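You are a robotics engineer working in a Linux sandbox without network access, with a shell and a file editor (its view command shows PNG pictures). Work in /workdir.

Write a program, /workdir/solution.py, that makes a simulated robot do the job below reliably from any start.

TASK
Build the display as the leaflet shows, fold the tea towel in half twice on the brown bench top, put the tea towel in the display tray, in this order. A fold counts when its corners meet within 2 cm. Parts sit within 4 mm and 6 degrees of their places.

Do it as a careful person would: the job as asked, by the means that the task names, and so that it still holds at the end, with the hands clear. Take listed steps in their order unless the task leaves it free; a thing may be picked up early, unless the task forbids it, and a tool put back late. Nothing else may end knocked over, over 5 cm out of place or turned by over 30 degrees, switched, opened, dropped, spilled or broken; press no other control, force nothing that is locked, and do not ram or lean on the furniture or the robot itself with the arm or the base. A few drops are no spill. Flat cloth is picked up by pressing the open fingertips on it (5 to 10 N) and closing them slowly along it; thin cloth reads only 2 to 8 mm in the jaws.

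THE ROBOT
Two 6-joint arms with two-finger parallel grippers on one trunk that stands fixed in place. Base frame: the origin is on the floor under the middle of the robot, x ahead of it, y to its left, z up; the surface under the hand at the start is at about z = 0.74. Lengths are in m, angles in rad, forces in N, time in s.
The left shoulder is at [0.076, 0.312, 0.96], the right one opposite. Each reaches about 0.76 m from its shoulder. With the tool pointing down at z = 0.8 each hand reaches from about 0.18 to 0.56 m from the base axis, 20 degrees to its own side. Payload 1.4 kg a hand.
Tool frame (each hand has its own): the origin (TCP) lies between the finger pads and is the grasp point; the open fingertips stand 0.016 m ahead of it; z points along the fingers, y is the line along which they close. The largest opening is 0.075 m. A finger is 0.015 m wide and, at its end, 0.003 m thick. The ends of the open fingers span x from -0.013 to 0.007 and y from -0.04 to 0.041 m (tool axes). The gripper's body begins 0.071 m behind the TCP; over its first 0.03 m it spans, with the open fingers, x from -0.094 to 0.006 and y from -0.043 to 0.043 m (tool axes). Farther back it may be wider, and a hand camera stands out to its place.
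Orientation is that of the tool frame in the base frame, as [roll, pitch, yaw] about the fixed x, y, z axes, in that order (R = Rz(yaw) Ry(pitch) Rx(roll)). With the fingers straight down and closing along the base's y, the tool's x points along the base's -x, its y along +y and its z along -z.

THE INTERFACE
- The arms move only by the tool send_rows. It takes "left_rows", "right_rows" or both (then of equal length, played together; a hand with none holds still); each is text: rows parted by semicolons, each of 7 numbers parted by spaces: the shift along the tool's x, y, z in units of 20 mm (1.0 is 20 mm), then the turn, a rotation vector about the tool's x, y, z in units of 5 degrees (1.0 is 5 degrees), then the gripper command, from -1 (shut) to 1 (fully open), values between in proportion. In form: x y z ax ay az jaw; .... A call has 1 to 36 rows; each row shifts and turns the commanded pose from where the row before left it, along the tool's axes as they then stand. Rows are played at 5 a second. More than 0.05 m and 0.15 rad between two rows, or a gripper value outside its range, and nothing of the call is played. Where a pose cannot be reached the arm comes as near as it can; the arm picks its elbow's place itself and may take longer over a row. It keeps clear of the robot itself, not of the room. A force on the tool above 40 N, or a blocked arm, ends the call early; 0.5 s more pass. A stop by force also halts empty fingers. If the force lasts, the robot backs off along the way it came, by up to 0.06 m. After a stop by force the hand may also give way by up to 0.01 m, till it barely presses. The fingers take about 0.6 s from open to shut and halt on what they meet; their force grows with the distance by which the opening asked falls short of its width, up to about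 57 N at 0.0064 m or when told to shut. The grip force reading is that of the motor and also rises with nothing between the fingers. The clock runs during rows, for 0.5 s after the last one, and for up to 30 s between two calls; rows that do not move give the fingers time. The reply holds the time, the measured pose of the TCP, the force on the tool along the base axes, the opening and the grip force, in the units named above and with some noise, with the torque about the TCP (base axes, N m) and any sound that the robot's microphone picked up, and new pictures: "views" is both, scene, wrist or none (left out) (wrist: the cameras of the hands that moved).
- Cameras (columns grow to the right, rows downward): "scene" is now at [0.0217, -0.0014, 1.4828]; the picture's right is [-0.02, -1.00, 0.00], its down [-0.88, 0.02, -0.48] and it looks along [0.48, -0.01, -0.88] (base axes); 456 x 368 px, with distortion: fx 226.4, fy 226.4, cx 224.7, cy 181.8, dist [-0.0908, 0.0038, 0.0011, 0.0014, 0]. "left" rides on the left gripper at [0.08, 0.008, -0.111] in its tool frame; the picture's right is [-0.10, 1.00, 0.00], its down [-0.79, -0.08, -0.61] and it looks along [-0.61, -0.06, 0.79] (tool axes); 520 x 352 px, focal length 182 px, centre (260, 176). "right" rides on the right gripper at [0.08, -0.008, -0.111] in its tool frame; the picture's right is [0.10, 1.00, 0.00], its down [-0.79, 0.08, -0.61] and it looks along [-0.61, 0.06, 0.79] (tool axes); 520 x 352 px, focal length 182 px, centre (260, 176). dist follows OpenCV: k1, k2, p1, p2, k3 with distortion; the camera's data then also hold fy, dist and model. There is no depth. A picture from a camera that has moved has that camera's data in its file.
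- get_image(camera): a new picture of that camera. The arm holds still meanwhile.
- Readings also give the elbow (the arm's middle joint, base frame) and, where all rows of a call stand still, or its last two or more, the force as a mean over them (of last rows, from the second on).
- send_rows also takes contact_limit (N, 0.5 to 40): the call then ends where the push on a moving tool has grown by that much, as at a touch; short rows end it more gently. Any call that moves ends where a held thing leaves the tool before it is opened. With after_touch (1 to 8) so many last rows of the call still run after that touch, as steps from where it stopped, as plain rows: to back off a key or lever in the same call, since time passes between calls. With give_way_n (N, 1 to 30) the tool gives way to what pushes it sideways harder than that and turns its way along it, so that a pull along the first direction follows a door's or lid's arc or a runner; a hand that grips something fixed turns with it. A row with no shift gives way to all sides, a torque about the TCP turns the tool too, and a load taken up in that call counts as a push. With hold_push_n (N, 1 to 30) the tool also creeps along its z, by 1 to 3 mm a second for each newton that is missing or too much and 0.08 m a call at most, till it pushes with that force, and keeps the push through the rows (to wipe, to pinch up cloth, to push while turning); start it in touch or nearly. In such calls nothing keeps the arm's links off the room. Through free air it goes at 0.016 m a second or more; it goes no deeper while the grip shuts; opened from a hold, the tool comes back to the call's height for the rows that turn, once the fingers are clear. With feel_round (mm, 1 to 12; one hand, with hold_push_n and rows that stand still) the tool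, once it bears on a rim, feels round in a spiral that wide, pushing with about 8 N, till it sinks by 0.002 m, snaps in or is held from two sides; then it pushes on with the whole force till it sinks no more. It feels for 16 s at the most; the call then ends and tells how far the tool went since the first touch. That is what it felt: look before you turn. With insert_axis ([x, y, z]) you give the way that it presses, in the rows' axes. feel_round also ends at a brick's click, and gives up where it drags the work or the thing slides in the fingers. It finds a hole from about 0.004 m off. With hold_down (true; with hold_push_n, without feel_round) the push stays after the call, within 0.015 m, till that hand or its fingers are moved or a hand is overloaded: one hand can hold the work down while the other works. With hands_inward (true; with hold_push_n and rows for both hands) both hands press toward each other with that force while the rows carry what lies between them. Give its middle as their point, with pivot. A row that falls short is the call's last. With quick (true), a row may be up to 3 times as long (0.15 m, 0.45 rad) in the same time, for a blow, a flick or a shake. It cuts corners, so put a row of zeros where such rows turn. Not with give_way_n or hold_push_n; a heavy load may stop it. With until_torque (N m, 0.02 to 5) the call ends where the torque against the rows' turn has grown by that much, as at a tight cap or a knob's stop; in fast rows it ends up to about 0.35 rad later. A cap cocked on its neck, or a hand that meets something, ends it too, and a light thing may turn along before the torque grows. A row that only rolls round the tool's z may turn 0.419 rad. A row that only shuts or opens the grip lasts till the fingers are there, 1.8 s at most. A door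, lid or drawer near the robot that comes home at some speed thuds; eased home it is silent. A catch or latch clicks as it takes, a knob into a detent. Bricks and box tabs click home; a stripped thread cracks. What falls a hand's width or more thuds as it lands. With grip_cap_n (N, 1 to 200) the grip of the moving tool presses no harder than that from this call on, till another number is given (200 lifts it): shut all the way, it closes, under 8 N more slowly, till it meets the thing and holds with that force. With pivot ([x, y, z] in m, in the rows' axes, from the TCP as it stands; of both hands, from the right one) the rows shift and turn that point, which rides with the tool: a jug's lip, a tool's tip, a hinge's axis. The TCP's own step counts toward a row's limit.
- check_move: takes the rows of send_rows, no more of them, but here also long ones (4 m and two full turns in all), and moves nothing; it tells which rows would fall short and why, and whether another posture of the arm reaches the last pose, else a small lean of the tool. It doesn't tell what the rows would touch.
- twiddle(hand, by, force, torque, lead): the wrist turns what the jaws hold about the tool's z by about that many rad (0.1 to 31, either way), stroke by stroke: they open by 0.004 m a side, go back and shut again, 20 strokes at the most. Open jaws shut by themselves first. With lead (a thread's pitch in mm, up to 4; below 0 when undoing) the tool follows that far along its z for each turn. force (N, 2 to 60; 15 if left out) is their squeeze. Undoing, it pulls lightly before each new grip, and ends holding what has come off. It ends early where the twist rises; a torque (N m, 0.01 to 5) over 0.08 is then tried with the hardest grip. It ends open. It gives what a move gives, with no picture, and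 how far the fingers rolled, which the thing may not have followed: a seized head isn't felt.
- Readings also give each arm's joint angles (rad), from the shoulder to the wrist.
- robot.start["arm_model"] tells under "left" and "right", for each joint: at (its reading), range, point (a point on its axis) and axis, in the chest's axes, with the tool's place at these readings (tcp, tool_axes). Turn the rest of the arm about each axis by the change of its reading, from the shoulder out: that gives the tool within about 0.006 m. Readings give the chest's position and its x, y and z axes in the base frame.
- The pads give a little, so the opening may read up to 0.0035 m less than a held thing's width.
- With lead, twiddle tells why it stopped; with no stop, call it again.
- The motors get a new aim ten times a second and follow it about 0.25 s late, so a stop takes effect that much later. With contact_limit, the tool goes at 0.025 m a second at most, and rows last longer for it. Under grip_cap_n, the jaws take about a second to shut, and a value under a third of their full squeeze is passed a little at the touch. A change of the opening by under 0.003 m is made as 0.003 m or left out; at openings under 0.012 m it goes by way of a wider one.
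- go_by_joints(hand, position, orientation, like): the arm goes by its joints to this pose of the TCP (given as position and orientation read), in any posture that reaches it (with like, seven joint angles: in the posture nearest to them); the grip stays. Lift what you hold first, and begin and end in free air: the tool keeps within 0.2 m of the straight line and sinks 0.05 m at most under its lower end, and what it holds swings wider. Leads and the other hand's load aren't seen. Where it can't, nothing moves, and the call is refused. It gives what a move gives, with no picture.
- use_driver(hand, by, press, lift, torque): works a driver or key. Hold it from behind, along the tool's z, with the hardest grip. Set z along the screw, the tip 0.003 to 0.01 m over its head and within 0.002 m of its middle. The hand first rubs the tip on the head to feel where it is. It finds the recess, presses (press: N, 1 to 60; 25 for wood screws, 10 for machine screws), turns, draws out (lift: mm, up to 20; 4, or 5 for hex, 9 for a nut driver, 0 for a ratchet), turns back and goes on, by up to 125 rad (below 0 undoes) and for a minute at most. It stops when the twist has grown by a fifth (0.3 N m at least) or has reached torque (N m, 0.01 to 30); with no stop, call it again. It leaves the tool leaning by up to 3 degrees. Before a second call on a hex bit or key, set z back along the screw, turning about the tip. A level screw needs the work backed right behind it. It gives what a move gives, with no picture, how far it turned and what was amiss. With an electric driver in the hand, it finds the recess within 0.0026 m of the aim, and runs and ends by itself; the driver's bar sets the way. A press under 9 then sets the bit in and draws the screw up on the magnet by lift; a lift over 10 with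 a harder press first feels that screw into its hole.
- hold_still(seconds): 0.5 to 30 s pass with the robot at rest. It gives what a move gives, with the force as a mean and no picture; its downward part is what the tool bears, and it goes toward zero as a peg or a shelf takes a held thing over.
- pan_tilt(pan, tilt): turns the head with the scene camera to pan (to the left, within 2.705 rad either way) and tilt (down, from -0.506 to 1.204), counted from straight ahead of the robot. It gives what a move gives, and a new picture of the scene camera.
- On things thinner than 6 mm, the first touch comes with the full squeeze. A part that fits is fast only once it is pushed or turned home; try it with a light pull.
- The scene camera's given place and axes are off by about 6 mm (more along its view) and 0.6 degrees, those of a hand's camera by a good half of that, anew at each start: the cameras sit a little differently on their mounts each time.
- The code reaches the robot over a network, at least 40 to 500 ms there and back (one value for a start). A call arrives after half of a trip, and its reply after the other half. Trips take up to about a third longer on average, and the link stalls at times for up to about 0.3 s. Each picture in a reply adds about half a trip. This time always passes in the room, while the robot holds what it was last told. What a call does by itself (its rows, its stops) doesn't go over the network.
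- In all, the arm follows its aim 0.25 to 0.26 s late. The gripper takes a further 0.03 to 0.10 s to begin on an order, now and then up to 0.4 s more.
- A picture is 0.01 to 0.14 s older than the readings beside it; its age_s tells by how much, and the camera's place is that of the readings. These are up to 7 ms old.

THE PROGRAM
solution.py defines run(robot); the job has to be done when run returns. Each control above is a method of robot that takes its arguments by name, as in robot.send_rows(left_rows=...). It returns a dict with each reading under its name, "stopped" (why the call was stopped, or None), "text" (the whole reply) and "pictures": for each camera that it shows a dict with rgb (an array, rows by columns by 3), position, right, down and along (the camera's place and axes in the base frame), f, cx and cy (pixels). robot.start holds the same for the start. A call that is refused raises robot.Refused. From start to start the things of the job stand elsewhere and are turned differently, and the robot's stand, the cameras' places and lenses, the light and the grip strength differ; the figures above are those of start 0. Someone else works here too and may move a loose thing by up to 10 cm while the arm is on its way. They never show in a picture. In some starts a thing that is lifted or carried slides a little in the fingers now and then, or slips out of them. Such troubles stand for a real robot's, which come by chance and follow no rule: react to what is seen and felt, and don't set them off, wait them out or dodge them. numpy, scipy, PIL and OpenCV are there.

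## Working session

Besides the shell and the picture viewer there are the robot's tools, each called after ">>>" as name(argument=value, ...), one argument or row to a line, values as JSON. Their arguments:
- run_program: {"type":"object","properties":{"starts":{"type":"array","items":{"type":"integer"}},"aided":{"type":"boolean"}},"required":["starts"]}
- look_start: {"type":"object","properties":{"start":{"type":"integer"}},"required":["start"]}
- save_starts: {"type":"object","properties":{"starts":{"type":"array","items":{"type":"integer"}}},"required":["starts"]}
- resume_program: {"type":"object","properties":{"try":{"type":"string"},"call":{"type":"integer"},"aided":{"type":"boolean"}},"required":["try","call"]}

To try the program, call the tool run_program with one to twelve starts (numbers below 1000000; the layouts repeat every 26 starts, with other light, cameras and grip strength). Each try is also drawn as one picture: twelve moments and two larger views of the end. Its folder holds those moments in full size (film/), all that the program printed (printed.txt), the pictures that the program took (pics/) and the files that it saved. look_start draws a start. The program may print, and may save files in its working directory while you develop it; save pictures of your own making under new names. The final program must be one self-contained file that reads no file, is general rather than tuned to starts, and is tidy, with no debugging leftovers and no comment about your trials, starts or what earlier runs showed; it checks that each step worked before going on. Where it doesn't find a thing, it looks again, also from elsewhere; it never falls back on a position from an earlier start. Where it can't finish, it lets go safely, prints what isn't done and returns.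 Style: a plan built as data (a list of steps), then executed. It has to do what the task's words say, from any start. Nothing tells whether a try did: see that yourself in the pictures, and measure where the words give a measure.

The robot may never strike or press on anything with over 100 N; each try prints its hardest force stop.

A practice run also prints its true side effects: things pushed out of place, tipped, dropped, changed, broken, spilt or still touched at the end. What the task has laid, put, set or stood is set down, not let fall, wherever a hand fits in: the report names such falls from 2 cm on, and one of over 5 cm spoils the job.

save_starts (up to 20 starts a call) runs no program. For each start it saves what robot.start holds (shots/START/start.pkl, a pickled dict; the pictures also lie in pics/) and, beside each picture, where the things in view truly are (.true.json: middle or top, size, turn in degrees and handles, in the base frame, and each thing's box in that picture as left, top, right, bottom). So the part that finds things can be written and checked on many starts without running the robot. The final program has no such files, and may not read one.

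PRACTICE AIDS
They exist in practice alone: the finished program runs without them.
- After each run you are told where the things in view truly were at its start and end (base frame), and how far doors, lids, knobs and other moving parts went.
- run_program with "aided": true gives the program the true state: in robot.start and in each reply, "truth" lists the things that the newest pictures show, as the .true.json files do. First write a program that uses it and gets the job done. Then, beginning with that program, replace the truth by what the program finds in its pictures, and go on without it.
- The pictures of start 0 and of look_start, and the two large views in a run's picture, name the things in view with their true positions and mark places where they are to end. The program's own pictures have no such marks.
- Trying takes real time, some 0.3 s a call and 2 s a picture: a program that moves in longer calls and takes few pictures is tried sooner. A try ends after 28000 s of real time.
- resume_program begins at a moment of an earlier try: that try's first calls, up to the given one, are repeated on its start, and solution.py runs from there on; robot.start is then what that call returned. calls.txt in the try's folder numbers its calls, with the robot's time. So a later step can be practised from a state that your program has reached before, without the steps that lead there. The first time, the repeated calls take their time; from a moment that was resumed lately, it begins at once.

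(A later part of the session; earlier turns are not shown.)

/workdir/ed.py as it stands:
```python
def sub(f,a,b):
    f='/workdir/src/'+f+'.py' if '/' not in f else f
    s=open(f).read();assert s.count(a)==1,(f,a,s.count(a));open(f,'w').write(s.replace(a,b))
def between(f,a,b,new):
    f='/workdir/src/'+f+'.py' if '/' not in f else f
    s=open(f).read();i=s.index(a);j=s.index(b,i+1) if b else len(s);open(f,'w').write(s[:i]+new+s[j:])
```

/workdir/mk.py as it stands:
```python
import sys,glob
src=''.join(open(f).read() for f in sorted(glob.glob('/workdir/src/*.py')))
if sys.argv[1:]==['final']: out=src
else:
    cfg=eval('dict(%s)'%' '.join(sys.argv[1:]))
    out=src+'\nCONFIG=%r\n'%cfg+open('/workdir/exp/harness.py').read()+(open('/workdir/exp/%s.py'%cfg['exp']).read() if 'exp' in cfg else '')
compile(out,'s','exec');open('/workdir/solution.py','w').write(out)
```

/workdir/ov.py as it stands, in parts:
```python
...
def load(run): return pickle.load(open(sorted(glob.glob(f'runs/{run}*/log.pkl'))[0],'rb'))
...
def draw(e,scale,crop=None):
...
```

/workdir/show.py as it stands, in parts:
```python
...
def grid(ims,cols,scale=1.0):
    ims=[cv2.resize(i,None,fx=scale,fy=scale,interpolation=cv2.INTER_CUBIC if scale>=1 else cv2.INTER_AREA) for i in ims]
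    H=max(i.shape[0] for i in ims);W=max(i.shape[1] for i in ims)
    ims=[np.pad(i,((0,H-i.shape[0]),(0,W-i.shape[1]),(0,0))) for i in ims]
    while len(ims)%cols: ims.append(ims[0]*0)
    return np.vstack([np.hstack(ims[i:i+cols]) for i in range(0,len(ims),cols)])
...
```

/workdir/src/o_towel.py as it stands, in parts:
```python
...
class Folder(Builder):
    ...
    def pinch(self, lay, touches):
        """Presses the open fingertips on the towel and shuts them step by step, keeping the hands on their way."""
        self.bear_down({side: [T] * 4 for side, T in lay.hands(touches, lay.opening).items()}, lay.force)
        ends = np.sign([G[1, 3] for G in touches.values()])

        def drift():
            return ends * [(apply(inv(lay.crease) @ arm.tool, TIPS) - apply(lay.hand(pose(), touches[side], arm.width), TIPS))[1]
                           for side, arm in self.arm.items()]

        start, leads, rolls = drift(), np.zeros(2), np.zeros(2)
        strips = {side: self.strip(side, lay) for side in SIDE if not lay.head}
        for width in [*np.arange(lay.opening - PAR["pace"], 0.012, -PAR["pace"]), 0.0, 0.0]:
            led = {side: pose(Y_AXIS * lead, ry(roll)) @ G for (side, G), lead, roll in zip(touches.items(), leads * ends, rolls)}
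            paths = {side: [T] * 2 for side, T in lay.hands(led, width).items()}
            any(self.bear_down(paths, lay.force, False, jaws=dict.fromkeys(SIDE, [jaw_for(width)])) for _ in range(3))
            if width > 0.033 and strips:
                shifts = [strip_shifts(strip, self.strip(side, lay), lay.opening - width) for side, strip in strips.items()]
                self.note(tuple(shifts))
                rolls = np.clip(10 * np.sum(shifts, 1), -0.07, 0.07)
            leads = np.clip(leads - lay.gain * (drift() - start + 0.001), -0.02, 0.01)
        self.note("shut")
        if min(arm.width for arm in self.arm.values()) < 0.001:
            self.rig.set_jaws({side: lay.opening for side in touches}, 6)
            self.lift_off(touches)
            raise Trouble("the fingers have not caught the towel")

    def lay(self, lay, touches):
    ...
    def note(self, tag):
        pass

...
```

>>> run_program(
  starts=[156,158,161,166,168,175,183,186,189,196,202,207],
  aided=true,
)

```text
start 156: the program ran to its end; ended at 661 s after 296 calls; force stops 0; side effects: none; picture: runs/053_start156/film.png
truly, at the start (base frame, m): display tray middle [0.516, -0.34, 0.754], turned -53.0 degrees; sign post middle [0.56, 0.523, 0.799], turned 166.0 degrees; sign post middle [0.549, 0.48, 0.799], turned 166.0 degrees; dark green sign middle [0.363, 0.565, 0.765], turned 139.0 degrees; cream label block middle [0.317, 0.4, 0.763], turned -12.0 degrees; little woven hoop middle [0.534, 0.417, 0.788], turned -104.0 degrees; tea towel middle [0.445, 0.11, 0.741], its own corners [[0.279, -0.123, 0.741], [0.596, -0.127, 0.745], [0.604, 0.335, 0.741], [0.287, 0.338, 0.741]], 100% lying open; brown bench top top [0.63, 0.1, 0.74],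 turned -90.0 degrees; display tray top [0.506, -0.348, 0.745], turned -53.0 degrees; post block middle [0.546, 0.465, 0.751], turned -104.0 degrees
truly, at the end (base frame, m): display tray middle [0.339, -0.008, 0.754], turned 176.0 degrees; tea towel middle [0.341, 0.008, 0.751], its own corners [[0.412, -0.111, 0.746], [0.399, -0.092, 0.757], [0.425, -0.086, 0.749], [0.424, -0.1, 0.747]], 26% lying open; display tray top [0.34, 0.004, 0.745], turned 176.0 degrees; post block middle [0.546, 0.465, 0.751], turned -104.0 degrees
11:26 12:45 13:59 14:73  a -17 -5 w 2.4 2.4 L0.6 s125 < 4,3 -5,4  > < 4,0 -4,2  >  125 F1 W7 4,0 -4,2 t18 0.52
15:125 16:137  a 4 4 i12 i11 m1 w 6.3 7.7 L0.8 s125 < -13,-4 -1,8 3,-8 > < -9,-7 -2,8 2,-9 >  200 F2 W26 -9,-7 -3,8 -4,-24 2,-8 t34 0.27 0321
17:200 18:214 19:254  a -4 -2 w 8.4 6.6 L-0.2 s0  295 S W28 -12,-10 -25,-6 12,-19 -1,-14 t48 0.26
  in tray [20. 28.]
calls 296 sim 660s real 931s cpu 31s

start 158: the program ran to its end; ended at 707 s after 314 calls; force stops 0; side effects: none; picture: runs/053_start158/film.png
truly, at the start (base frame, m): display tray middle [0.507, -0.542, 0.754], turned 55.0 degrees; sign post middle [0.467, 0.33, 0.799], turned 172.0 degrees; sign post middle [0.46, 0.286, 0.799], turned 172.0 degrees; dark green sign middle [0.323, 0.237, 0.765], turned -122.0 degrees; cream label block middle [0.66, 0.181, 0.763], turned 156.0 degrees; little woven hoop middle [0.451, 0.221, 0.788], turned -98.0 degrees; tea towel middle [0.445, -0.09, 0.741], its own corners [[0.279, -0.323, 0.741], [0.596, -0.327, 0.745], [0.604, 0.135, 0.741], [0.287, 0.138, 0.741]], 100% lying open; brown bench top top [0.63, -0.1, 0.74], turned -90.0 degrees; display tray top [0.517, -0.549, 0.745], turned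 55.0 degrees; post block middle [0.458, 0.271, 0.751], turned -98.0 degrees
truly, at the end (base frame, m): display tray middle [0.36, -0.035, 0.754], turned -175.0 degrees; sign post middle [0.467, 0.33, 0.799], turned 172.0 degrees; sign post middle [0.46, 0.286, 0.799], turned 172.0 degrees; dark green sign middle [0.323, 0.237, 0.765], turned -122.0 degrees; cream label block middle [0.66, 0.181, 0.763], turned 156.0 degrees; little woven hoop middle [0.451, 0.221, 0.788], turned -98.0 degrees; tea towel middle [0.355, -0.009, 0.751], its own corners [[0.435, -0.114, 0.746], [0.439, -0.094, 0.756], [0.455, -0.094, 0.748], [0.459, -0.096, 0.746]], 27% lying open; display tray top [0.359, -0.023, 0.745], turned -175.0 degrees
11:26 12:68 13:83 14:97  a -23 -3 w 2.4 3.1 L0.3 s125 < 3,3 -5,3  > < 3,1 -5,0  >  149 F1 W7 2,1 -4,1 t18 0.53
15:149 16:163  a -1 5 i14 i14 m-3 i14 m1 w 3.7 2.4 L0.8 s125 < -17,-7 -12,5 2,-2 > < -19,-10 -14,4 7,0 >  232 F2 W23 -19,-10 -14,4 2,-13 7,1 t34 0.27 0321
17:232 18:246 19:272  a -13 2 w 3.4 2.4 L-0.2 s0  313 S W30 -24,-18 -16,0 -4,-20 4,-2 t48 0.27
  in tray [18. 14.]
calls 314 sim 707s real 996s cpu 34s

start 161: the program ran to its end; ended at 738 s after 331 calls; force stops 0; side effects: none; picture: runs/053_start161/film.png
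truly, at the start (base frame, m): display tray middle [0.487, -0.419, 0.754], turned 94.0 degrees; sign post middle [0.598, 0.338, 0.799], turned 147.0 degrees; sign post middle [0.574, 0.3, 0.799], turned 147.0 degrees; dark green sign middle [0.434, 0.357, 0.765], turned -108.0 degrees; cream label block middle [0.314, 0.221, 0.763], turned 167.0 degrees; little woven hoop middle [0.539, 0.246, 0.788], turned -123.0 degrees; tea towel middle [0.445, -0.04, 0.741], its own corners [[0.279, -0.273, 0.741], [0.596, -0.277, 0.745], [0.604, 0.185, 0.741], [0.287, 0.188, 0.741]], 100% lying open; brown bench top top [0.63, -0.05, 0.74], turned -90.0 degrees; display tray top [0.499, -0.418, 0.745], turned 94.0 degrees; post block middle [0.566, 0.287, 0.751], turned -123.0 degrees
truly, at the end (base frame, m): display tray middle [0.341, -0.016, 0.754], turned 179.0 degrees; sign post middle [0.598, 0.338, 0.799], turned 147.0 degrees; sign post middle [0.574, 0.3, 0.799], turned 147.0 degrees; dark green sign middle [0.434, 0.357, 0.765], turned -108.0 degrees; cream label block middle [0.314, 0.221, 0.763], turned 167.0 degrees; little woven hoop middle [0.539, 0.246, 0.788], turned -123.0 degrees; tea towel middle [0.34, 0.003, 0.75], its own corners [[0.419, -0.095, 0.746], [0.42, -0.069, 0.756], [0.412, -0.117, 0.748], [0.414, -0.123, 0.746]], 27% lying open; display tray top [0.341, -0.004, 0.745], turned 179.0 degrees
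11:26 12:64 13:78 14:92  a -17 -1 w 5.9 2.6 L0.3 s125 < -3,24 -40,19  > < -1,21 -37,15  >  144 F1 W41 -1,20 -37,15 t46 0.53
15:144 16:158  a 6 11 i26 i25 m1 w 2.2 7.4 L0.8 s125 < -33,0 15,43 1,-4 > < -27,2 16,43 -1,-6 >  220 F2 W65 -27,3 16,43 -44,-46 -1,-6 t49 0.28 0321
17:220 18:234 19:260  a -2 -3 w 3.3 0.0 L-0.2 s0Trouble when trying to lay the towel in the tray: the fingers have not caught the towel
 a 0 -3 w 2.2 4.8 L-0.2 s0  330 S W55 5,27 8,48 -1,-25 2,-5 t57 0.27
  in tray [28. 26.]
calls 331 sim 738s real 1005s cpu 38s

start 166: the program ran to its end; ended at 601 s after 281 calls; force stops 0; side effects: none; picture: runs/053_start166/film.png
truly, at the start (base frame, m): display tray middle [0.45, -0.376, 0.754], turned -89.0 degrees; sign post middle [0.483, 0.508, 0.799], turned -142.0 degrees; sign post middle [0.511, 0.472, 0.799], turned -142.0 degrees; dark green sign middle [0.341, 0.399, 0.765], turned -24.0 degrees; cream label block middle [0.305, 0.569, 0.763], turned -94.0 degrees; little woven hoop middle [0.551, 0.421, 0.788], turned -52.0 degrees; tea towel middle [0.414, 0.072, 0.741], its own corners [[0.237, -0.152, 0.741], [0.553, -0.172, 0.745], [0.584, 0.288, 0.741], [0.268, 0.308, 0.741]], 100% lying open; brown bench top top [0.58, 0.05, 0.74], turned -90.0 degrees; display tray top [0.438, -0.376, 0.745], turned -89.0 degrees; post block middle [0.52, 0.46, 0.751], turned -52.0 degrees
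truly, at the end (base frame, m): display tray middle [0.326, -0.009, 0.754], turned 177.0 degrees; tea towel middle [0.333, 0.004, 0.752], its own corners [[0.406, -0.109, 0.746], [0.396, -0.108, 0.756], [0.4, -0.106, 0.749], [0.401, -0.102, 0.748]], 25% lying open; display tray top [0.327, 0.003, 0.745], turned 177.0 degrees; post block middle [0.52, 0.46, 0.751], turned -52.0 degrees
11:26 12:43 13:57 14:71  a -16 -7 w 2.2 2.2 L0.3 s125 < 6,2 0,3  > < 5,0 -1,0  >  123 F1 W6 5,-1 -1,0 t16 0.53
15:123 16:137  a 8 3 i13 i13 m1 w 2.2 3.1 L0.8 s125 < -6,2 0,5 5,4 > < -7,1 0,4 2,0 >  199 F2 W11 -8,-1 -2,4 -4,-4 2,1 t35 0.27 0321
17:199 18:213 19:238  a 1 -2 w 3.1 3.4 L-0.3 s0  280 S W14 5,-7 -4,-2 10,-1 1,4 t40 0.25
  in tray [27. 23.]
calls 281 sim 600s real 922s cpu 30s

start 168: the program ran to its end; ended at 628 s after 298 calls; force stops 0; side effects: none; picture: runs/053_start168/film.png
truly, at the start (base frame, m): display tray middle [0.426, -0.482, 0.754], turned 85.0 degrees; sign post middle [0.509, 0.353, 0.799], turned 156.0 degrees; sign post middle [0.49, 0.312, 0.799], turned 156.0 degrees; dark green sign middle [0.321, 0.248, 0.765], turned -9.0 degrees; cream label block middle [0.272, 0.389, 0.763], turned 69.0 degrees; little woven hoop middle [0.464, 0.252, 0.788], turned -114.0 degrees; tea towel middle [0.395, -0.04, 0.741], its own corners [[0.229, -0.273, 0.741], [0.546, -0.277, 0.745], [0.554, 0.185, 0.741], [0.237, 0.188, 0.741]], 100% lying open; brown bench top top [0.58, -0.05, 0.74], turned -90.0 degrees; display tray top [0.438, -0.483, 0.745], turned 85.0 degrees; post block middle [0.484, 0.298, 0.751], turned -114.0 degrees
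truly, at the end (base frame, m): display tray middle [0.322, -0.017, 0.754], turned -179.0 degrees; sign post middle [0.509, 0.353, 0.799], turned 156.0 degrees; sign post middle [0.49, 0.312, 0.799], turned 156.0 degrees; dark green sign middle [0.321, 0.248, 0.765], turned -9.0 degrees; little woven hoop middle [0.464, 0.252, 0.788], turned -114.0 degrees; tea towel middle [0.318, -0.014, 0.75], its own corners [[0.386, -0.132, 0.746], [0.393, -0.116, 0.756], [0.402, -0.109, 0.748], [0.399, -0.122, 0.746]], 27% lying open; display tray top [0.322, -0.005, 0.745], turned -179.0 degrees
11:24 12:61 13:73 14:87  a -19 -2 w 2.9 2.9 L0.3 s125 < 6,2 1,2  > < 5,1 1,1  >  139 F1 W5 5,1 2,1 t16 0.53
15:139 16:153  a 0 7 m0 w 2.9 3.2 L0.8 s125 < -11,-9 -13,-9 0,-2 > < -13,-8 -14,-9 -2,-4 >  215 F2 W20 -14,-8 -13,-8 -2,-3 -1,-3 t33 0.27 0321
17:215 18:229 19:256  a 0 -9 w 2.2 3.2 L-0.5 s0  297 S W28 -13,-10 -9,-7 -7,-16 -3,-12 t36 0.27
  in tray [24. 25.]
calls 298 sim 628s real 904s cpu 32s

start 175: the program ran to its end; ended at 600 s after 317 calls; force stops 0; side effects: none; picture: runs/053_start175/film.png
truly, at the start (base frame, m): display tray middle [0.517, -0.351, 0.754], turned 17.0 degrees; sign post middle [0.555, 0.574, 0.799], turned -170.0 degrees; sign post middle [0.563, 0.53, 0.799], turned -170.0 degrees; dark green sign middle [0.475, 0.463, 0.765], turned -85.0 degrees; cream label block middle [0.295, 0.384, 0.763], turned 15.0 degrees; little woven hoop middle [0.574, 0.466, 0.788], turned -80.0 degrees; tea towel middle [0.495, 0.118, 0.741], its own corners [[0.347, -0.127, 0.741], [0.663, -0.107, 0.745], [0.637, 0.354, 0.741], [0.321, 0.334, 0.741]], 100% lying open; brown bench top top [0.63, 0.1, 0.74], turned -90.0 degrees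; display tray top [0.52, -0.362, 0.745], turned 17.0 degrees; post block middle [0.565, 0.515, 0.751], turned -80.0 degrees
truly, at the end (base frame, m): display tray middle [0.334, -0.03, 0.754], turned -179.0 degrees; dark green sign middle [0.475, 0.463, 0.765], turned -85.0 degrees; tea towel middle [0.338, -0.01, 0.752], its own corners [[0.41, -0.117, 0.746], [0.393, -0.113, 0.757], [0.397, -0.128, 0.748], [0.402, -0.129, 0.746]], 25% lying open; display tray top [0.334, -0.018, 0.745], turned -179.0 degrees; post block middle [0.565, 0.515, 0.751], turned -80.0 degrees
11:26 12:45 13:59 14:73  a -16 -4 w 2.2 3.8 L0.6 s125 < 2,-1 -5,-1  > < 0,-1 -5,-2  >  125 F1 W8 0,-1 -5,-2 t19 0.52
15:125 16:139  a 2 5 i16 i16 m-2 w 1.9 2.6 L0.8 s125 < -12,14 -3,13 1,-3 > < -16,9 -3,13 7,-4 >  203 F2 W23 -16,9 -7,11 -3,-6 6,-4 t38 0.28 0321
17:203 18:217 19:243  a -13 7 w 7.8 0.2 L-0.2 s0Trouble when trying to lay the towel in the tray: the fingers have not caught the towel
 a -1 5 w 3.2 1.8 L-0.3 s0  316 S W21 7,11 -4,15 16,-4 5,-1 t51 0.25
  in tray [36. 30.]
calls 317 sim 600s real 902s cpu 34s

start 183: the program ran to its end; ended at 573 s after 284 calls; force stops 0; side effects: none; picture: runs/053_start183/film.png
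truly, at the start (base frame, m): display tray middle [0.551, -0.407, 0.754], turned 26.0 degrees; sign post middle [0.496, 0.45, 0.799], turned -173.0 degrees; sign post middle [0.502, 0.405, 0.799], turned -173.0 degrees; dark green sign middle [0.62, 0.601, 0.765], turned -9.0 degrees; cream label block middle [0.385, 0.36, 0.763], turned -76.0 degrees; little woven hoop middle [0.51, 0.341, 0.788], turned -83.0 degrees; tea towel middle [0.541, 0.031, 0.741], its own corners [[0.374, -0.201, 0.741], [0.691, -0.206, 0.745], [0.701, 0.255, 0.741], [0.384, 0.26, 0.741]], 100% lying open; brown bench top top [0.68, 0.05, 0.74], turned -90.0 degrees; display tray top [0.556, -0.418, 0.745], turned 26.0 degrees; post block middle [0.504, 0.39, 0.751], turned -83.0 degrees
truly, at the end (base frame, m): display tray middle [0.362, -0.039, 0.754], turned -175.0 degrees; sign post middle [0.502, 0.405, 0.799], turned -173.0 degrees; dark green sign middle [0.62, 0.601, 0.765], turned -9.0 degrees; cream label block middle [0.385, 0.36, 0.763], turned -76.0 degrees; little woven hoop middle [0.51, 0.341, 0.788], turned -83.0 degrees; tea towel middle [0.356, -0.024, 0.75], its own corners [[0.437, -0.131, 0.746], [0.439, -0.116, 0.756], [0.445, -0.115, 0.749], [0.436, -0.128, 0.748]], 25% lying open; display tray top [0.361, -0.027, 0.745], turned -175.0 degrees; post block middle [0.504, 0.39, 0.751], turned -83.0 degrees
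11:26 12:48 13:62 14:73  a -15 -3 w 1.9 2.2 L0.6 s125 < 0,-2 3,-1  > < -1,-2 2,0  >  125 F1 W5 -1,-2 2,0 t28 0.52
15:125 16:139  a 7 6 i12 i12 m1 w 2.9 4.2 L0.8 s125 < -8,1 3,6 1,-4 > < -9,2 4,7 2,-5 >  202 F2 W17 -9,2 4,6 -11,-9 2,-5 t33 0.27 0321
17:202 18:216 19:242  a -2 -2 w 2.6 5.4 L-0.2 s0  283 S W18 1,-3 -6,-1 -2,-15 -9,-12 t35 0.25
  in tray [23. 14.]
calls 284 sim 573s real 791s cpu 30s

start 186: the program ran to its end; ended at 791 s after 415 calls; force stops 0; side effects: none; picture: runs/053_start186/film.png
truly, at the start (base frame, m): display tray middle [0.487, -0.455, 0.754], turned 38.0 degrees; sign post middle [0.514, 0.461, 0.799], turned 179.0 degrees; sign post middle [0.513, 0.416, 0.799], turned 179.0 degrees; dark green sign middle [0.467, 0.554, 0.765], turned -179.0 degrees; cream label block middle [0.303, 0.294, 0.763], turned -129.0 degrees; little woven hoop middle [0.512, 0.351, 0.788], turned -91.0 degrees; tea towel middle [0.474, -0.019, 0.741], its own corners [[0.286, -0.234, 0.741], [0.6, -0.27, 0.745], [0.655, 0.188, 0.741], [0.34, 0.224, 0.741]], 100% lying open; brown bench top top [0.63, 0.0, 0.74], turned -90.0 degrees; display tray top [0.494, -0.464, 0.745], turned 38.0 degrees; post block middle [0.513, 0.401, 0.751], turned -91.0 degrees
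truly, at the end (base frame, m): display tray middle [0.34, -0.034, 0.754], turned -175.0 degrees; cream label block middle [0.303, 0.294, 0.763], turned -129.0 degrees; little woven hoop middle [0.512, 0.351, 0.788], turned -91.0 degrees; tea towel middle [0.336, -0.015, 0.751], its own corners [[0.421, -0.122, 0.746], [0.409, -0.116, 0.756], [0.422, -0.109, 0.749], [0.419, -0.111, 0.748]], 25% lying open; display tray top [0.339, -0.022, 0.745], turned -175.0 degrees; post block middle [0.513, 0.401, 0.751], turned -91.0 degrees
11:26 12:61 13:75 14:89  a -15 -6 w 2.3 2.6 L0.6 s125 < 4,1 -1,2  > < 4,-3 -2,-2  >  141 F1 W6 4,-3 -2,-2 t17 0.53
15:141 16:153  a 3 5 i12 i12 m-2 w 0.0 7.4 L0.8 s125Trouble when trying to fold the towel again: the fingers have not caught the towel
 a 7 -0 i12 m-1 w 0.0 8.8 L0.8 s125Trouble when trying to fold the towel again: the fingers have not caught the towel
 a 7 -3 i12 i12 m0 w 0.0 7.4 L0.8 s125Trouble when trying to fold the towel again: the fingers have not caught the towel
 a 3 0 i10 i10 m2 w 6.6 7.8 L0.8 s125 < -18,-9 -2,2 1,3 > < -18,-10 -1,1 1,2 >  335 F2 W21 -19,-9 -1,0 -16,-8 2,1 t31 0.27 0321
17:335 18:349 19:374  a -5 -1 w 2.3 3.7 L-0.2 s0  414 S W16 2,-10 -13,-7 12,-5 -3,-2 t35 0.25
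  in tray [30. 14.]
calls 415 sim 791s real 1180s cpu 46s

start 189: the program ran to its end; ended at 615 s after 327 calls; force stops 0; side effects: td tray is still touched; picture: runs/053_start189/film.png
truly, at the start (base frame, m): display tray middle [0.54, -0.397, 0.754], turned 119.0 degrees; sign post middle [0.475, 0.465, 0.799], turned 168.0 degrees; sign post middle [0.466, 0.421, 0.799], turned 168.0 degrees; dark green sign middle [0.368, 0.418, 0.765], turned -106.0 degrees; cream label block middle [0.707, 0.38, 0.763], turned 108.0 degrees; little woven hoop middle [0.452, 0.357, 0.788], turned -102.0 degrees; tea towel middle [0.445, 0.06, 0.741], its own corners [[0.279, -0.173, 0.741], [0.596, -0.177, 0.745], [0.604, 0.285, 0.741], [0.287, 0.288, 0.741]], 100% lying open; brown bench top top [0.63, 0.05, 0.74], turned -90.0 degrees; display tray top [0.55, -0.391, 0.745], turned 119.0 degrees; post block middle [0.463, 0.406, 0.751], turned -102.0 degrees
truly, at the end (base frame, m): display tray middle [0.204, 0.003, 0.753], turned 175.0 degrees; cream label block middle [0.707, 0.38, 0.763], turned 108.0 degrees; tea towel middle [0.387, -0.008, 0.757], its own corners [[0.461, -0.101, 0.741], [0.456, -0.103, 0.749], [0.466, -0.09, 0.744], [0.462, -0.101, 0.743]], 19% lying open
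11:26 12:64 13:78 14:92  a -16 -1 w 2.2 2.2 L0.3 s125 < 3,1 -6,3  > < 2,0 -6,0  >  145 F1 W8 3,0 -6,1 t21 0.51
15:145 16:159  a 9 6 i16 i17 m-1 w 2.0 3.5 L0.8 s125 < -9,0 -5,-7 2,-7 > < -8,0 -6,-9 -2,-12 >  224 F2 W16 -8,-2 -4,-10 -3,-4 1,-12 t50 0.25 0321
17:224 18:238 19:282  a 2 1 [303 row 1 (left hand): the arm was blocked (arm near the other a] w 3.7 3.1 L-0.2 s0 [318 row 3 (left hand): the arm was blocked (arm near the other a]  326 S W17 -1,0 -10,-12 5,1 -4,-11 t61 0.19
  in tray [-155.   43.]
calls 327 sim 614s real 933s cpu 37s

start 196: the program ran to its end; ended at 605 s after 312 calls; force stops 0; side effects: none; picture: runs/053_start196/film.png
truly, at the start (base frame, m): display tray middle [0.549, -0.425, 0.754], turned 86.0 degrees; sign post middle [0.517, 0.368, 0.799], turned 180.0 degrees; sign post middle [0.517, 0.323, 0.799], turned 180.0 degrees; dark green sign middle [0.338, 0.4, 0.765], turned 83.0 degrees; cream label block middle [0.651, 0.366, 0.763], turned -142.0 degrees; little woven hoop middle [0.517, 0.258, 0.788], turned -90.0 degrees; tea towel middle [0.445, -0.04, 0.741], its own corners [[0.279, -0.273, 0.741], [0.596, -0.277, 0.745], [0.604, 0.185, 0.741], [0.287, 0.188, 0.741]], 100% lying open; brown bench top top [0.63, -0.05, 0.74], turned -90.0 degrees; post block middle [0.517, 0.308, 0.751], turned -90.0 degrees
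truly, at the end (base frame, m): display tray middle [0.339, 0.001, 0.754], turned 175.0 degrees; sign post middle [0.517, 0.368, 0.799], turned 180.0 degrees; sign post middle [0.517, 0.323, 0.799], turned 180.0 degrees; cream label block middle [0.651, 0.366, 0.763], turned -142.0 degrees; little woven hoop middle [0.517, 0.258, 0.788], turned -90.0 degrees; tea towel middle [0.344, 0.002, 0.751], its own corners [[0.408, -0.118, 0.746], [0.407, -0.107, 0.755], [0.418, -0.098, 0.749], [0.415, -0.107, 0.748]], 25% lying open; display tray top [0.34, 0.013, 0.745], turned 175.0 degrees
11:26 12:65 13:79 14:93  a -22 -3 w 6.3 2.3 L0.3 s125 < 3,1 -3,1  > < 4,0 -2,0  >  145 F1 W6 4,0 -3,0 t18 0.52
15:145 16:159  a 4 6 i13 i13 m-0 w 6.3 6.9 L0.8 s125 < -7,1 0,0 7,-2 > < -12,-3 -1,-1 5,-8 >  222 F2 W15 -11,-3 -1,-1 -6,-9 4,-7 t36 0.27 0321
17:222 18:234 19:271  a 3 -7 w 8.0 7.3 L-0.2 s0  311 S W22 -7,-10 -11,-8 1,-10 -3,-8 t49 0.25
  in tray [32. 19.]
calls 312 sim 605s real 859s cpu 34s

start 202: the program ran to its end; ended at 571 s after 300 calls; force stops 0; side effects: none; picture: runs/053_start202/film.png
truly, at the start (base frame, m): display tray middle [0.493, -0.347, 0.754], turned -9.0 degrees; sign post middle [0.448, 0.517, 0.799], turned -149.0 degrees; sign post middle [0.472, 0.479, 0.799], turned -149.0 degrees; dark green sign middle [0.431, 0.616, 0.765], turned 8.0 degrees; cream label block middle [0.296, 0.44, 0.763], turned -83.0 degrees; little woven hoop middle [0.506, 0.423, 0.788], turned -59.0 degrees; tea towel middle [0.464, 0.094, 0.741], its own corners [[0.298, -0.139, 0.741], [0.615, -0.143, 0.745], [0.623, 0.319, 0.741], [0.306, 0.322, 0.741]], 100% lying open; brown bench top top [0.63, 0.1, 0.74], turned -90.0 degrees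; display tray top [0.491, -0.359, 0.745], turned -9.0 degrees; post block middle [0.48, 0.466, 0.751], turned -59.0 degrees
truly, at the end (base frame, m): display tray middle [0.321, -0.011, 0.754], turned -180.0 degrees; tea towel middle [0.327, 0.0, 0.751], its own corners [[0.391, -0.111, 0.746], [0.392, -0.105, 0.756], [0.381, -0.12, 0.749], [0.403, -0.112, 0.747]], 27% lying open; display tray top [0.321, 0.001, 0.745], turned -180.0 degrees; post block middle [0.48, 0.466, 0.751], turned -59.0 degrees
11:26 12:47 13:61 14:75  a -15 -8 w 2.4 3.6 L0.3 s125 < 6,7 -16,7  > < 5,6 -16,7  >  127 F1 W19 5,6 -17,7 t29 0.52
15:127 16:141  a 16 1 i19 i17 m5 i18 m-3 i17 m2 w 6.8 7.6 L0.8 s125 < -17,0 -2,9 2,-8 > < -16,0 -3,10 3,-7 >  218 F2 W22 -15,0 -3,10 -10,-18 2,-7 t34 0.27 0321
17:218 18:232 19:259  a -1 3 w 7.2 2.8 L-0.3 s0  299 S W23 -12,1 11,15 -1,-6 22,7 t48 0.27
  in tray [30. 29.]
calls 300 sim 571s real 837s cpu 32s

start 207: the program ran to its end; ended at 615 s after 325 calls; force stops 0; side effects: none; picture: runs/053_start207/film.png
truly, at the start (base frame, m): display tray middle [0.484, -0.41, 0.754], turned -53.0 degrees; sign post middle [0.585, 0.515, 0.799], turned -173.0 degrees; sign post middle [0.591, 0.471, 0.799], turned -173.0 degrees; dark green sign middle [0.343, 0.491, 0.765], turned -102.0 degrees; cream label block middle [0.478, 0.444, 0.763], turned 141.0 degrees; little woven hoop middle [0.598, 0.406, 0.788], turned -83.0 degrees; tea towel middle [0.497, 0.075, 0.741], its own corners [[0.341, -0.165, 0.741], [0.658, -0.155, 0.745], [0.647, 0.306, 0.741], [0.33, 0.297, 0.741]], 100% lying open; brown bench top top [0.68, 0.05, 0.74], turned -90.0 degrees; display tray top [0.475, -0.417, 0.745], turned -53.0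 degrees; post block middle [0.592, 0.456, 0.751], turned -83.0 degrees
truly, at the end (base frame, m): display tray middle [0.359, -0.015, 0.754], turned 178.0 degrees; sign post middle [0.591, 0.471, 0.799], turned -173.0 degrees; cream label block middle [0.478, 0.444, 0.763], turned 141.0 degrees; little woven hoop middle [0.598, 0.406, 0.788], turned -83.0 degrees; tea towel middle [0.359, 0.002, 0.75], its own corners [[0.431, -0.115, 0.746], [0.423, -0.107, 0.755], [0.43, -0.1, 0.749], [0.431, -0.109, 0.748]], 27% lying open; display tray top [0.359, -0.003, 0.745], turned 178.0 degrees; post block middle [0.592, 0.456, 0.751], turned -83.0 degrees
11:37 12:58 13:72 14:86  a -15 -1 w 4.0 2.3 L0.6 s125 < 0,1 -1,0  > < 0,1 -1,0  >  138 F1 W5 0,1 -2,0 t28 0.51
15:138 16:152  a 4 4 i13 i13 m-5 i13 m3 i13 m1 w 4.0 5.9 L0.8 s125 < -11,-6 -7,-7 -2,-9 > < -10,-6 -7,-6 1,-6 >  228 F2 W14 -9,-5 -6,-6 -2,-5 1,-6 t19 0.27 0321
17:228 18:242 19:284  a -9 1 w 8.3 3.3 L-0.2 s0  324 S W15 0,-6 -7,-6 8,-8 1,-8 t41 0.27
  in tray [28. 25.]
calls 325 sim 615s real 886s cpu 36s
```

```bash
cd /workdir && for d in runs/04[4-9]_* runs/05*; do grep -o 'w [0-9.]* [0-9.]*[^F]* F1 W[0-9]* [^ ]* [^ ]* t[0-9]*' $d/printed.txt | sed "s/^/$(basename $d | cut -c2-3,10-) /; s/<.*>//; s/L0.. s[0-9]*//" | awk '{W=$(NF-3); sub("W","",W); if (W+0>11) print}'; done; python3 - <<'E'
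from ov import *
os.environ['RAW']='1';ims=[]
for r,n in (('053_start161',144),('053_start202',127),('053_start166',123)):
    L=load(r);c=[e for e in L if e['cam']=='left' and e['n']<n][-5:];s=[e for e in L if e['cam']=='scene' and e['n']<=n]
    ims+=[cv2.resize(draw([e for e in s if e['n']<c[0]['n']][-2],2.0,(130,100,330,280)),(300,230))]+[draw(e,1.0,(110,70,410,300)) for e in (c[1],c[-1])]+[cv2.resize(draw(s[-1],2.0,(150,130,310,255)),(300,230))]
cv2.imwrite('v/a.png',grid(ims,4,1))
E
```

```text
44104 w 2.2 2.5  106 F1 W15 -13,-9 5,-7 t18
44109 w 2.9 2.9  115 F1 W38 7,-2 38,4 t22
44112 w 2.2 2.1  95 F1 W32 8,1 32,2 t20
44123 w 2.7 2.7  110 F1 W36 -9,-9 35,-6 t23
44131 w 2.4 2.2  110 F1 W33 -10,-22 23,-23 t21
45161 w 2.2 2.2  121 F1 W34 4,0 34,3 t20
45168 w 2.9 2.2  131 F1 W35 2,0 35,4 t20
45183 w 2.2 2.2  118 F1 W32 6,3 31,6 t20
45186 w 2.3 2.7  144 F1 W33 7,3 33,6 t21
45196 w 2.3 2.3  120 F1 W33 5,2 33,6 t20
45204 w 2.2 2.2  123 F1 W13 12,5 -1,5 t17
46183 w 2.9 2.9  113 F1 W37 2,0 36,2 t25
46202 w 2.8 2.8  98 F1 W30 2,-19 25,-18 t20
48158 w 2.7 2.4  128 F1 W25 1,14 -21,12 t41
48161 w 2.6 2.2  115 F1 W21 0,5 -20,-6 t26
48202 w 2.4 2.2  103 F1 W26 3,12 -23,12 t20
49161 w 4.4 5.6   144 F1 W23 -1,4 -22,-6 t22
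49207 w 2.3 2.3   129 F1 W128 -103,-75 3,-75 t19
50186 w 2.4 5.0   120 F1 W39 0,-5 39,0 t24
50189 w 2.2 4.2   120 F1 W21 -18,-8 -5,-8 t20
51296 w 2.3 2.3   517 F1 W12 1,1 -5,-4 t19
52272 w 2.4 2.4   481 F1 W48 -2,22 -48,9 t39
52308 w 2.3 2.0   482 F1 W23 2,12 -20,9 t35
53161 w 5.9 2.6    144 F1 W41 -1,20 -37,15 t46
53202 w 2.4 3.6    127 F1 W19 5,6 -17,7 t29
```

View /workdir/v/a.png

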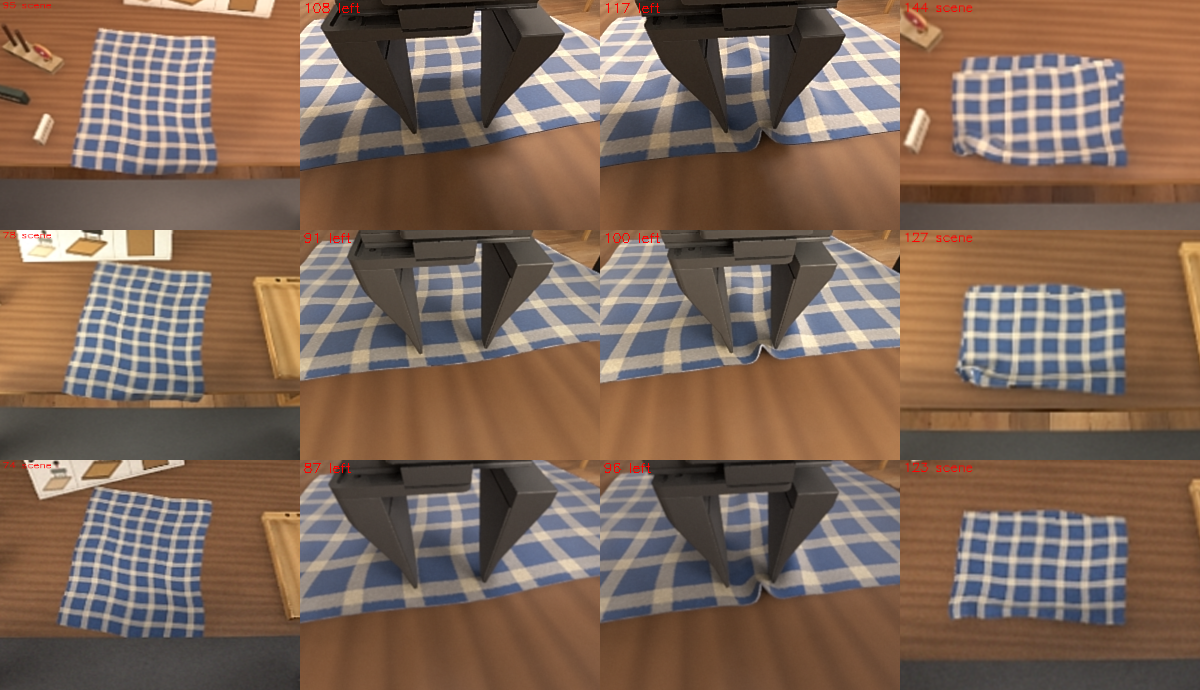

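```bash
cd /workdir && python3 - <<'E'
from ed import *
sub('o_towel','''            leads = np.clip(leads - lay.gain''','''            self.note("step")
            leads = np.clip(leads - lay.gain''')
E
ls runs/053_start161 | tr '\n' ' '; python3 mk.py "exp='full',verbose=0,acts='',resume='053',last=14,par=[dict(watch=(0,),strips=1,tags=('down','step',0,1,2,4,'open'))]"
```

```text
calls.txt film film.png log.pkl pics printed.txt solution.py state_0.pkl state_144.pkl state_158.pkl state_16.pkl state_220.pkl state_234.pkl state_26.pkl state_260.pkl state_330.pkl state_5.pkl state_6.pkl state_64.pkl state_78.pkl state_92.pkl texts.txt 
```

>>> resume_program(
  try="runs/053_start161",
  call=92,
  aided=true,
)

```text
start 161: the program ran to its end; ended at 338 s after 73 calls; force stops 0; side effects: none; picture: runs/054_start161/film.png
truly, at the start (base frame, m): display tray middle [0.487, -0.419, 0.754], turned 94.0 degrees; sign post middle [0.598, 0.338, 0.799], turned 147.0 degrees; sign post middle [0.574, 0.3, 0.799], turned 147.0 degrees; dark green sign middle [0.434, 0.357, 0.765], turned -108.0 degrees; cream label block middle [0.314, 0.221, 0.763], turned 167.0 degrees; little woven hoop middle [0.539, 0.246, 0.788], turned -123.0 degrees; tea towel middle [0.445, -0.04, 0.741], its own corners [[0.279, -0.273, 0.741], [0.596, -0.277, 0.745], [0.604, 0.185, 0.741], [0.287, 0.188, 0.741]], 100% lying open; brown bench top top [0.63, -0.05, 0.74], turned -90.0 degrees; display tray top [0.499, -0.418, 0.745], turned 94.0 degrees; post block middle [0.566, 0.287, 0.751], turned -123.0 degrees
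truly, at the end (base frame, m): display tray middle [0.418, -0.549, 0.754], turned -90.0 degrees; cream label block middle [0.314, 0.221, 0.763], turned 167.0 degrees; tea towel middle [0.376, 0.002, 0.742], its own corners [[0.484, -0.159, 0.743], [0.486, 0.159, 0.747], [0.485, 0.156, 0.741], [0.481, -0.161, 0.741]], 52% lying open; brown bench top top [0.63, -0.05, 0.74], turned -90.0 degrees
from 053_start161/state_92.pkl 0.0
14:92  a -17 -2 s4,-2/4,-3 s7,-6/6,-5 s7,-9/9,-8 w 1.9 2.2 L0.3 s125 < 2,2 0,3  >  164 F1 W6 3,2 1,3 t27 0.52
calls 165 sim 338s real 215s cpu 4s
```

```bash
cd /workdir && python3 - <<'E'
from ov import *
os.environ['RAW']='1';ims=[]
L=load('054_start161')
for cam in ('left','right'):
    c=[e for e in L if e['cam']==cam and any(not isinstance(x,str) for x in e['notes'])]
    ims+=[draw(e,1.0,(160,130,360,290)) for e in c[:12]]
cv2.imwrite('v/a.png',grid(ims,6,1))
E
```

```text
(no output)
```

View /workdir/v/a.png

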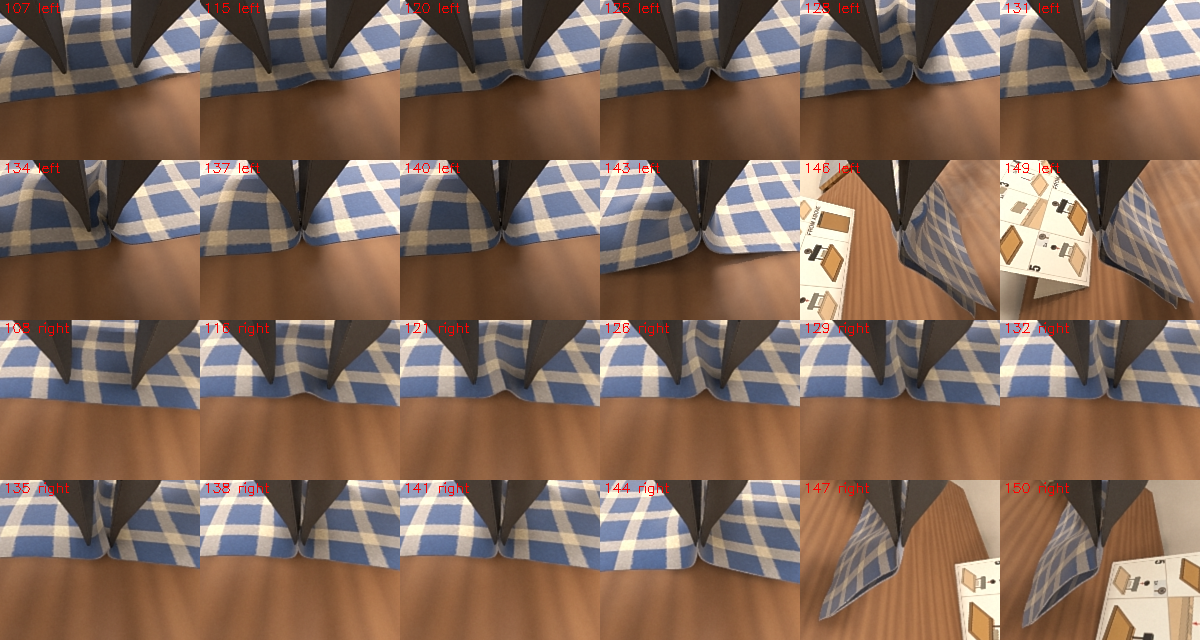

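```bash
cd /workdir && cat > t99.py <<'E'
from ov import *
import re
# t99.py RUN starts cam: F2 pinch: first strip, last strip, shut, hanging, open
os.environ['RAW']='1';ims=[];cam=sys.argv[3];fold=int(sys.argv[4]) if len(sys.argv)>4 else 1
for s in sys.argv[2].split(','):
    L=load(sys.argv[1]+'_start'+s);tag=lambda e:[x[1] for x in e['notes'] if not isinstance(x,str) and x[0]==fold]
    T={str(tag(e)[0]):e for e in L if e['cam']==cam and tag(e)}
    c=[e for e in L if e['cam']==cam and e['n']<T['shut']['n']][-4:]
    row=[draw(e,1.25,(170,145,362,285)) for e in (c[0],c[-1],T['shut'])]+[draw(T[k],0.8,(110,100,410,319)) for k in ('2','open')]
    cv2.putText(row[0],s,(3,30),0,0.6,(0,0,255),2);ims+=row
cv2.imwrite('v/a.png',grid(ims,5,1))
E
python3 t99.py 053 158,175,168,186,183,166,207 right
```

```text
(no output)
```

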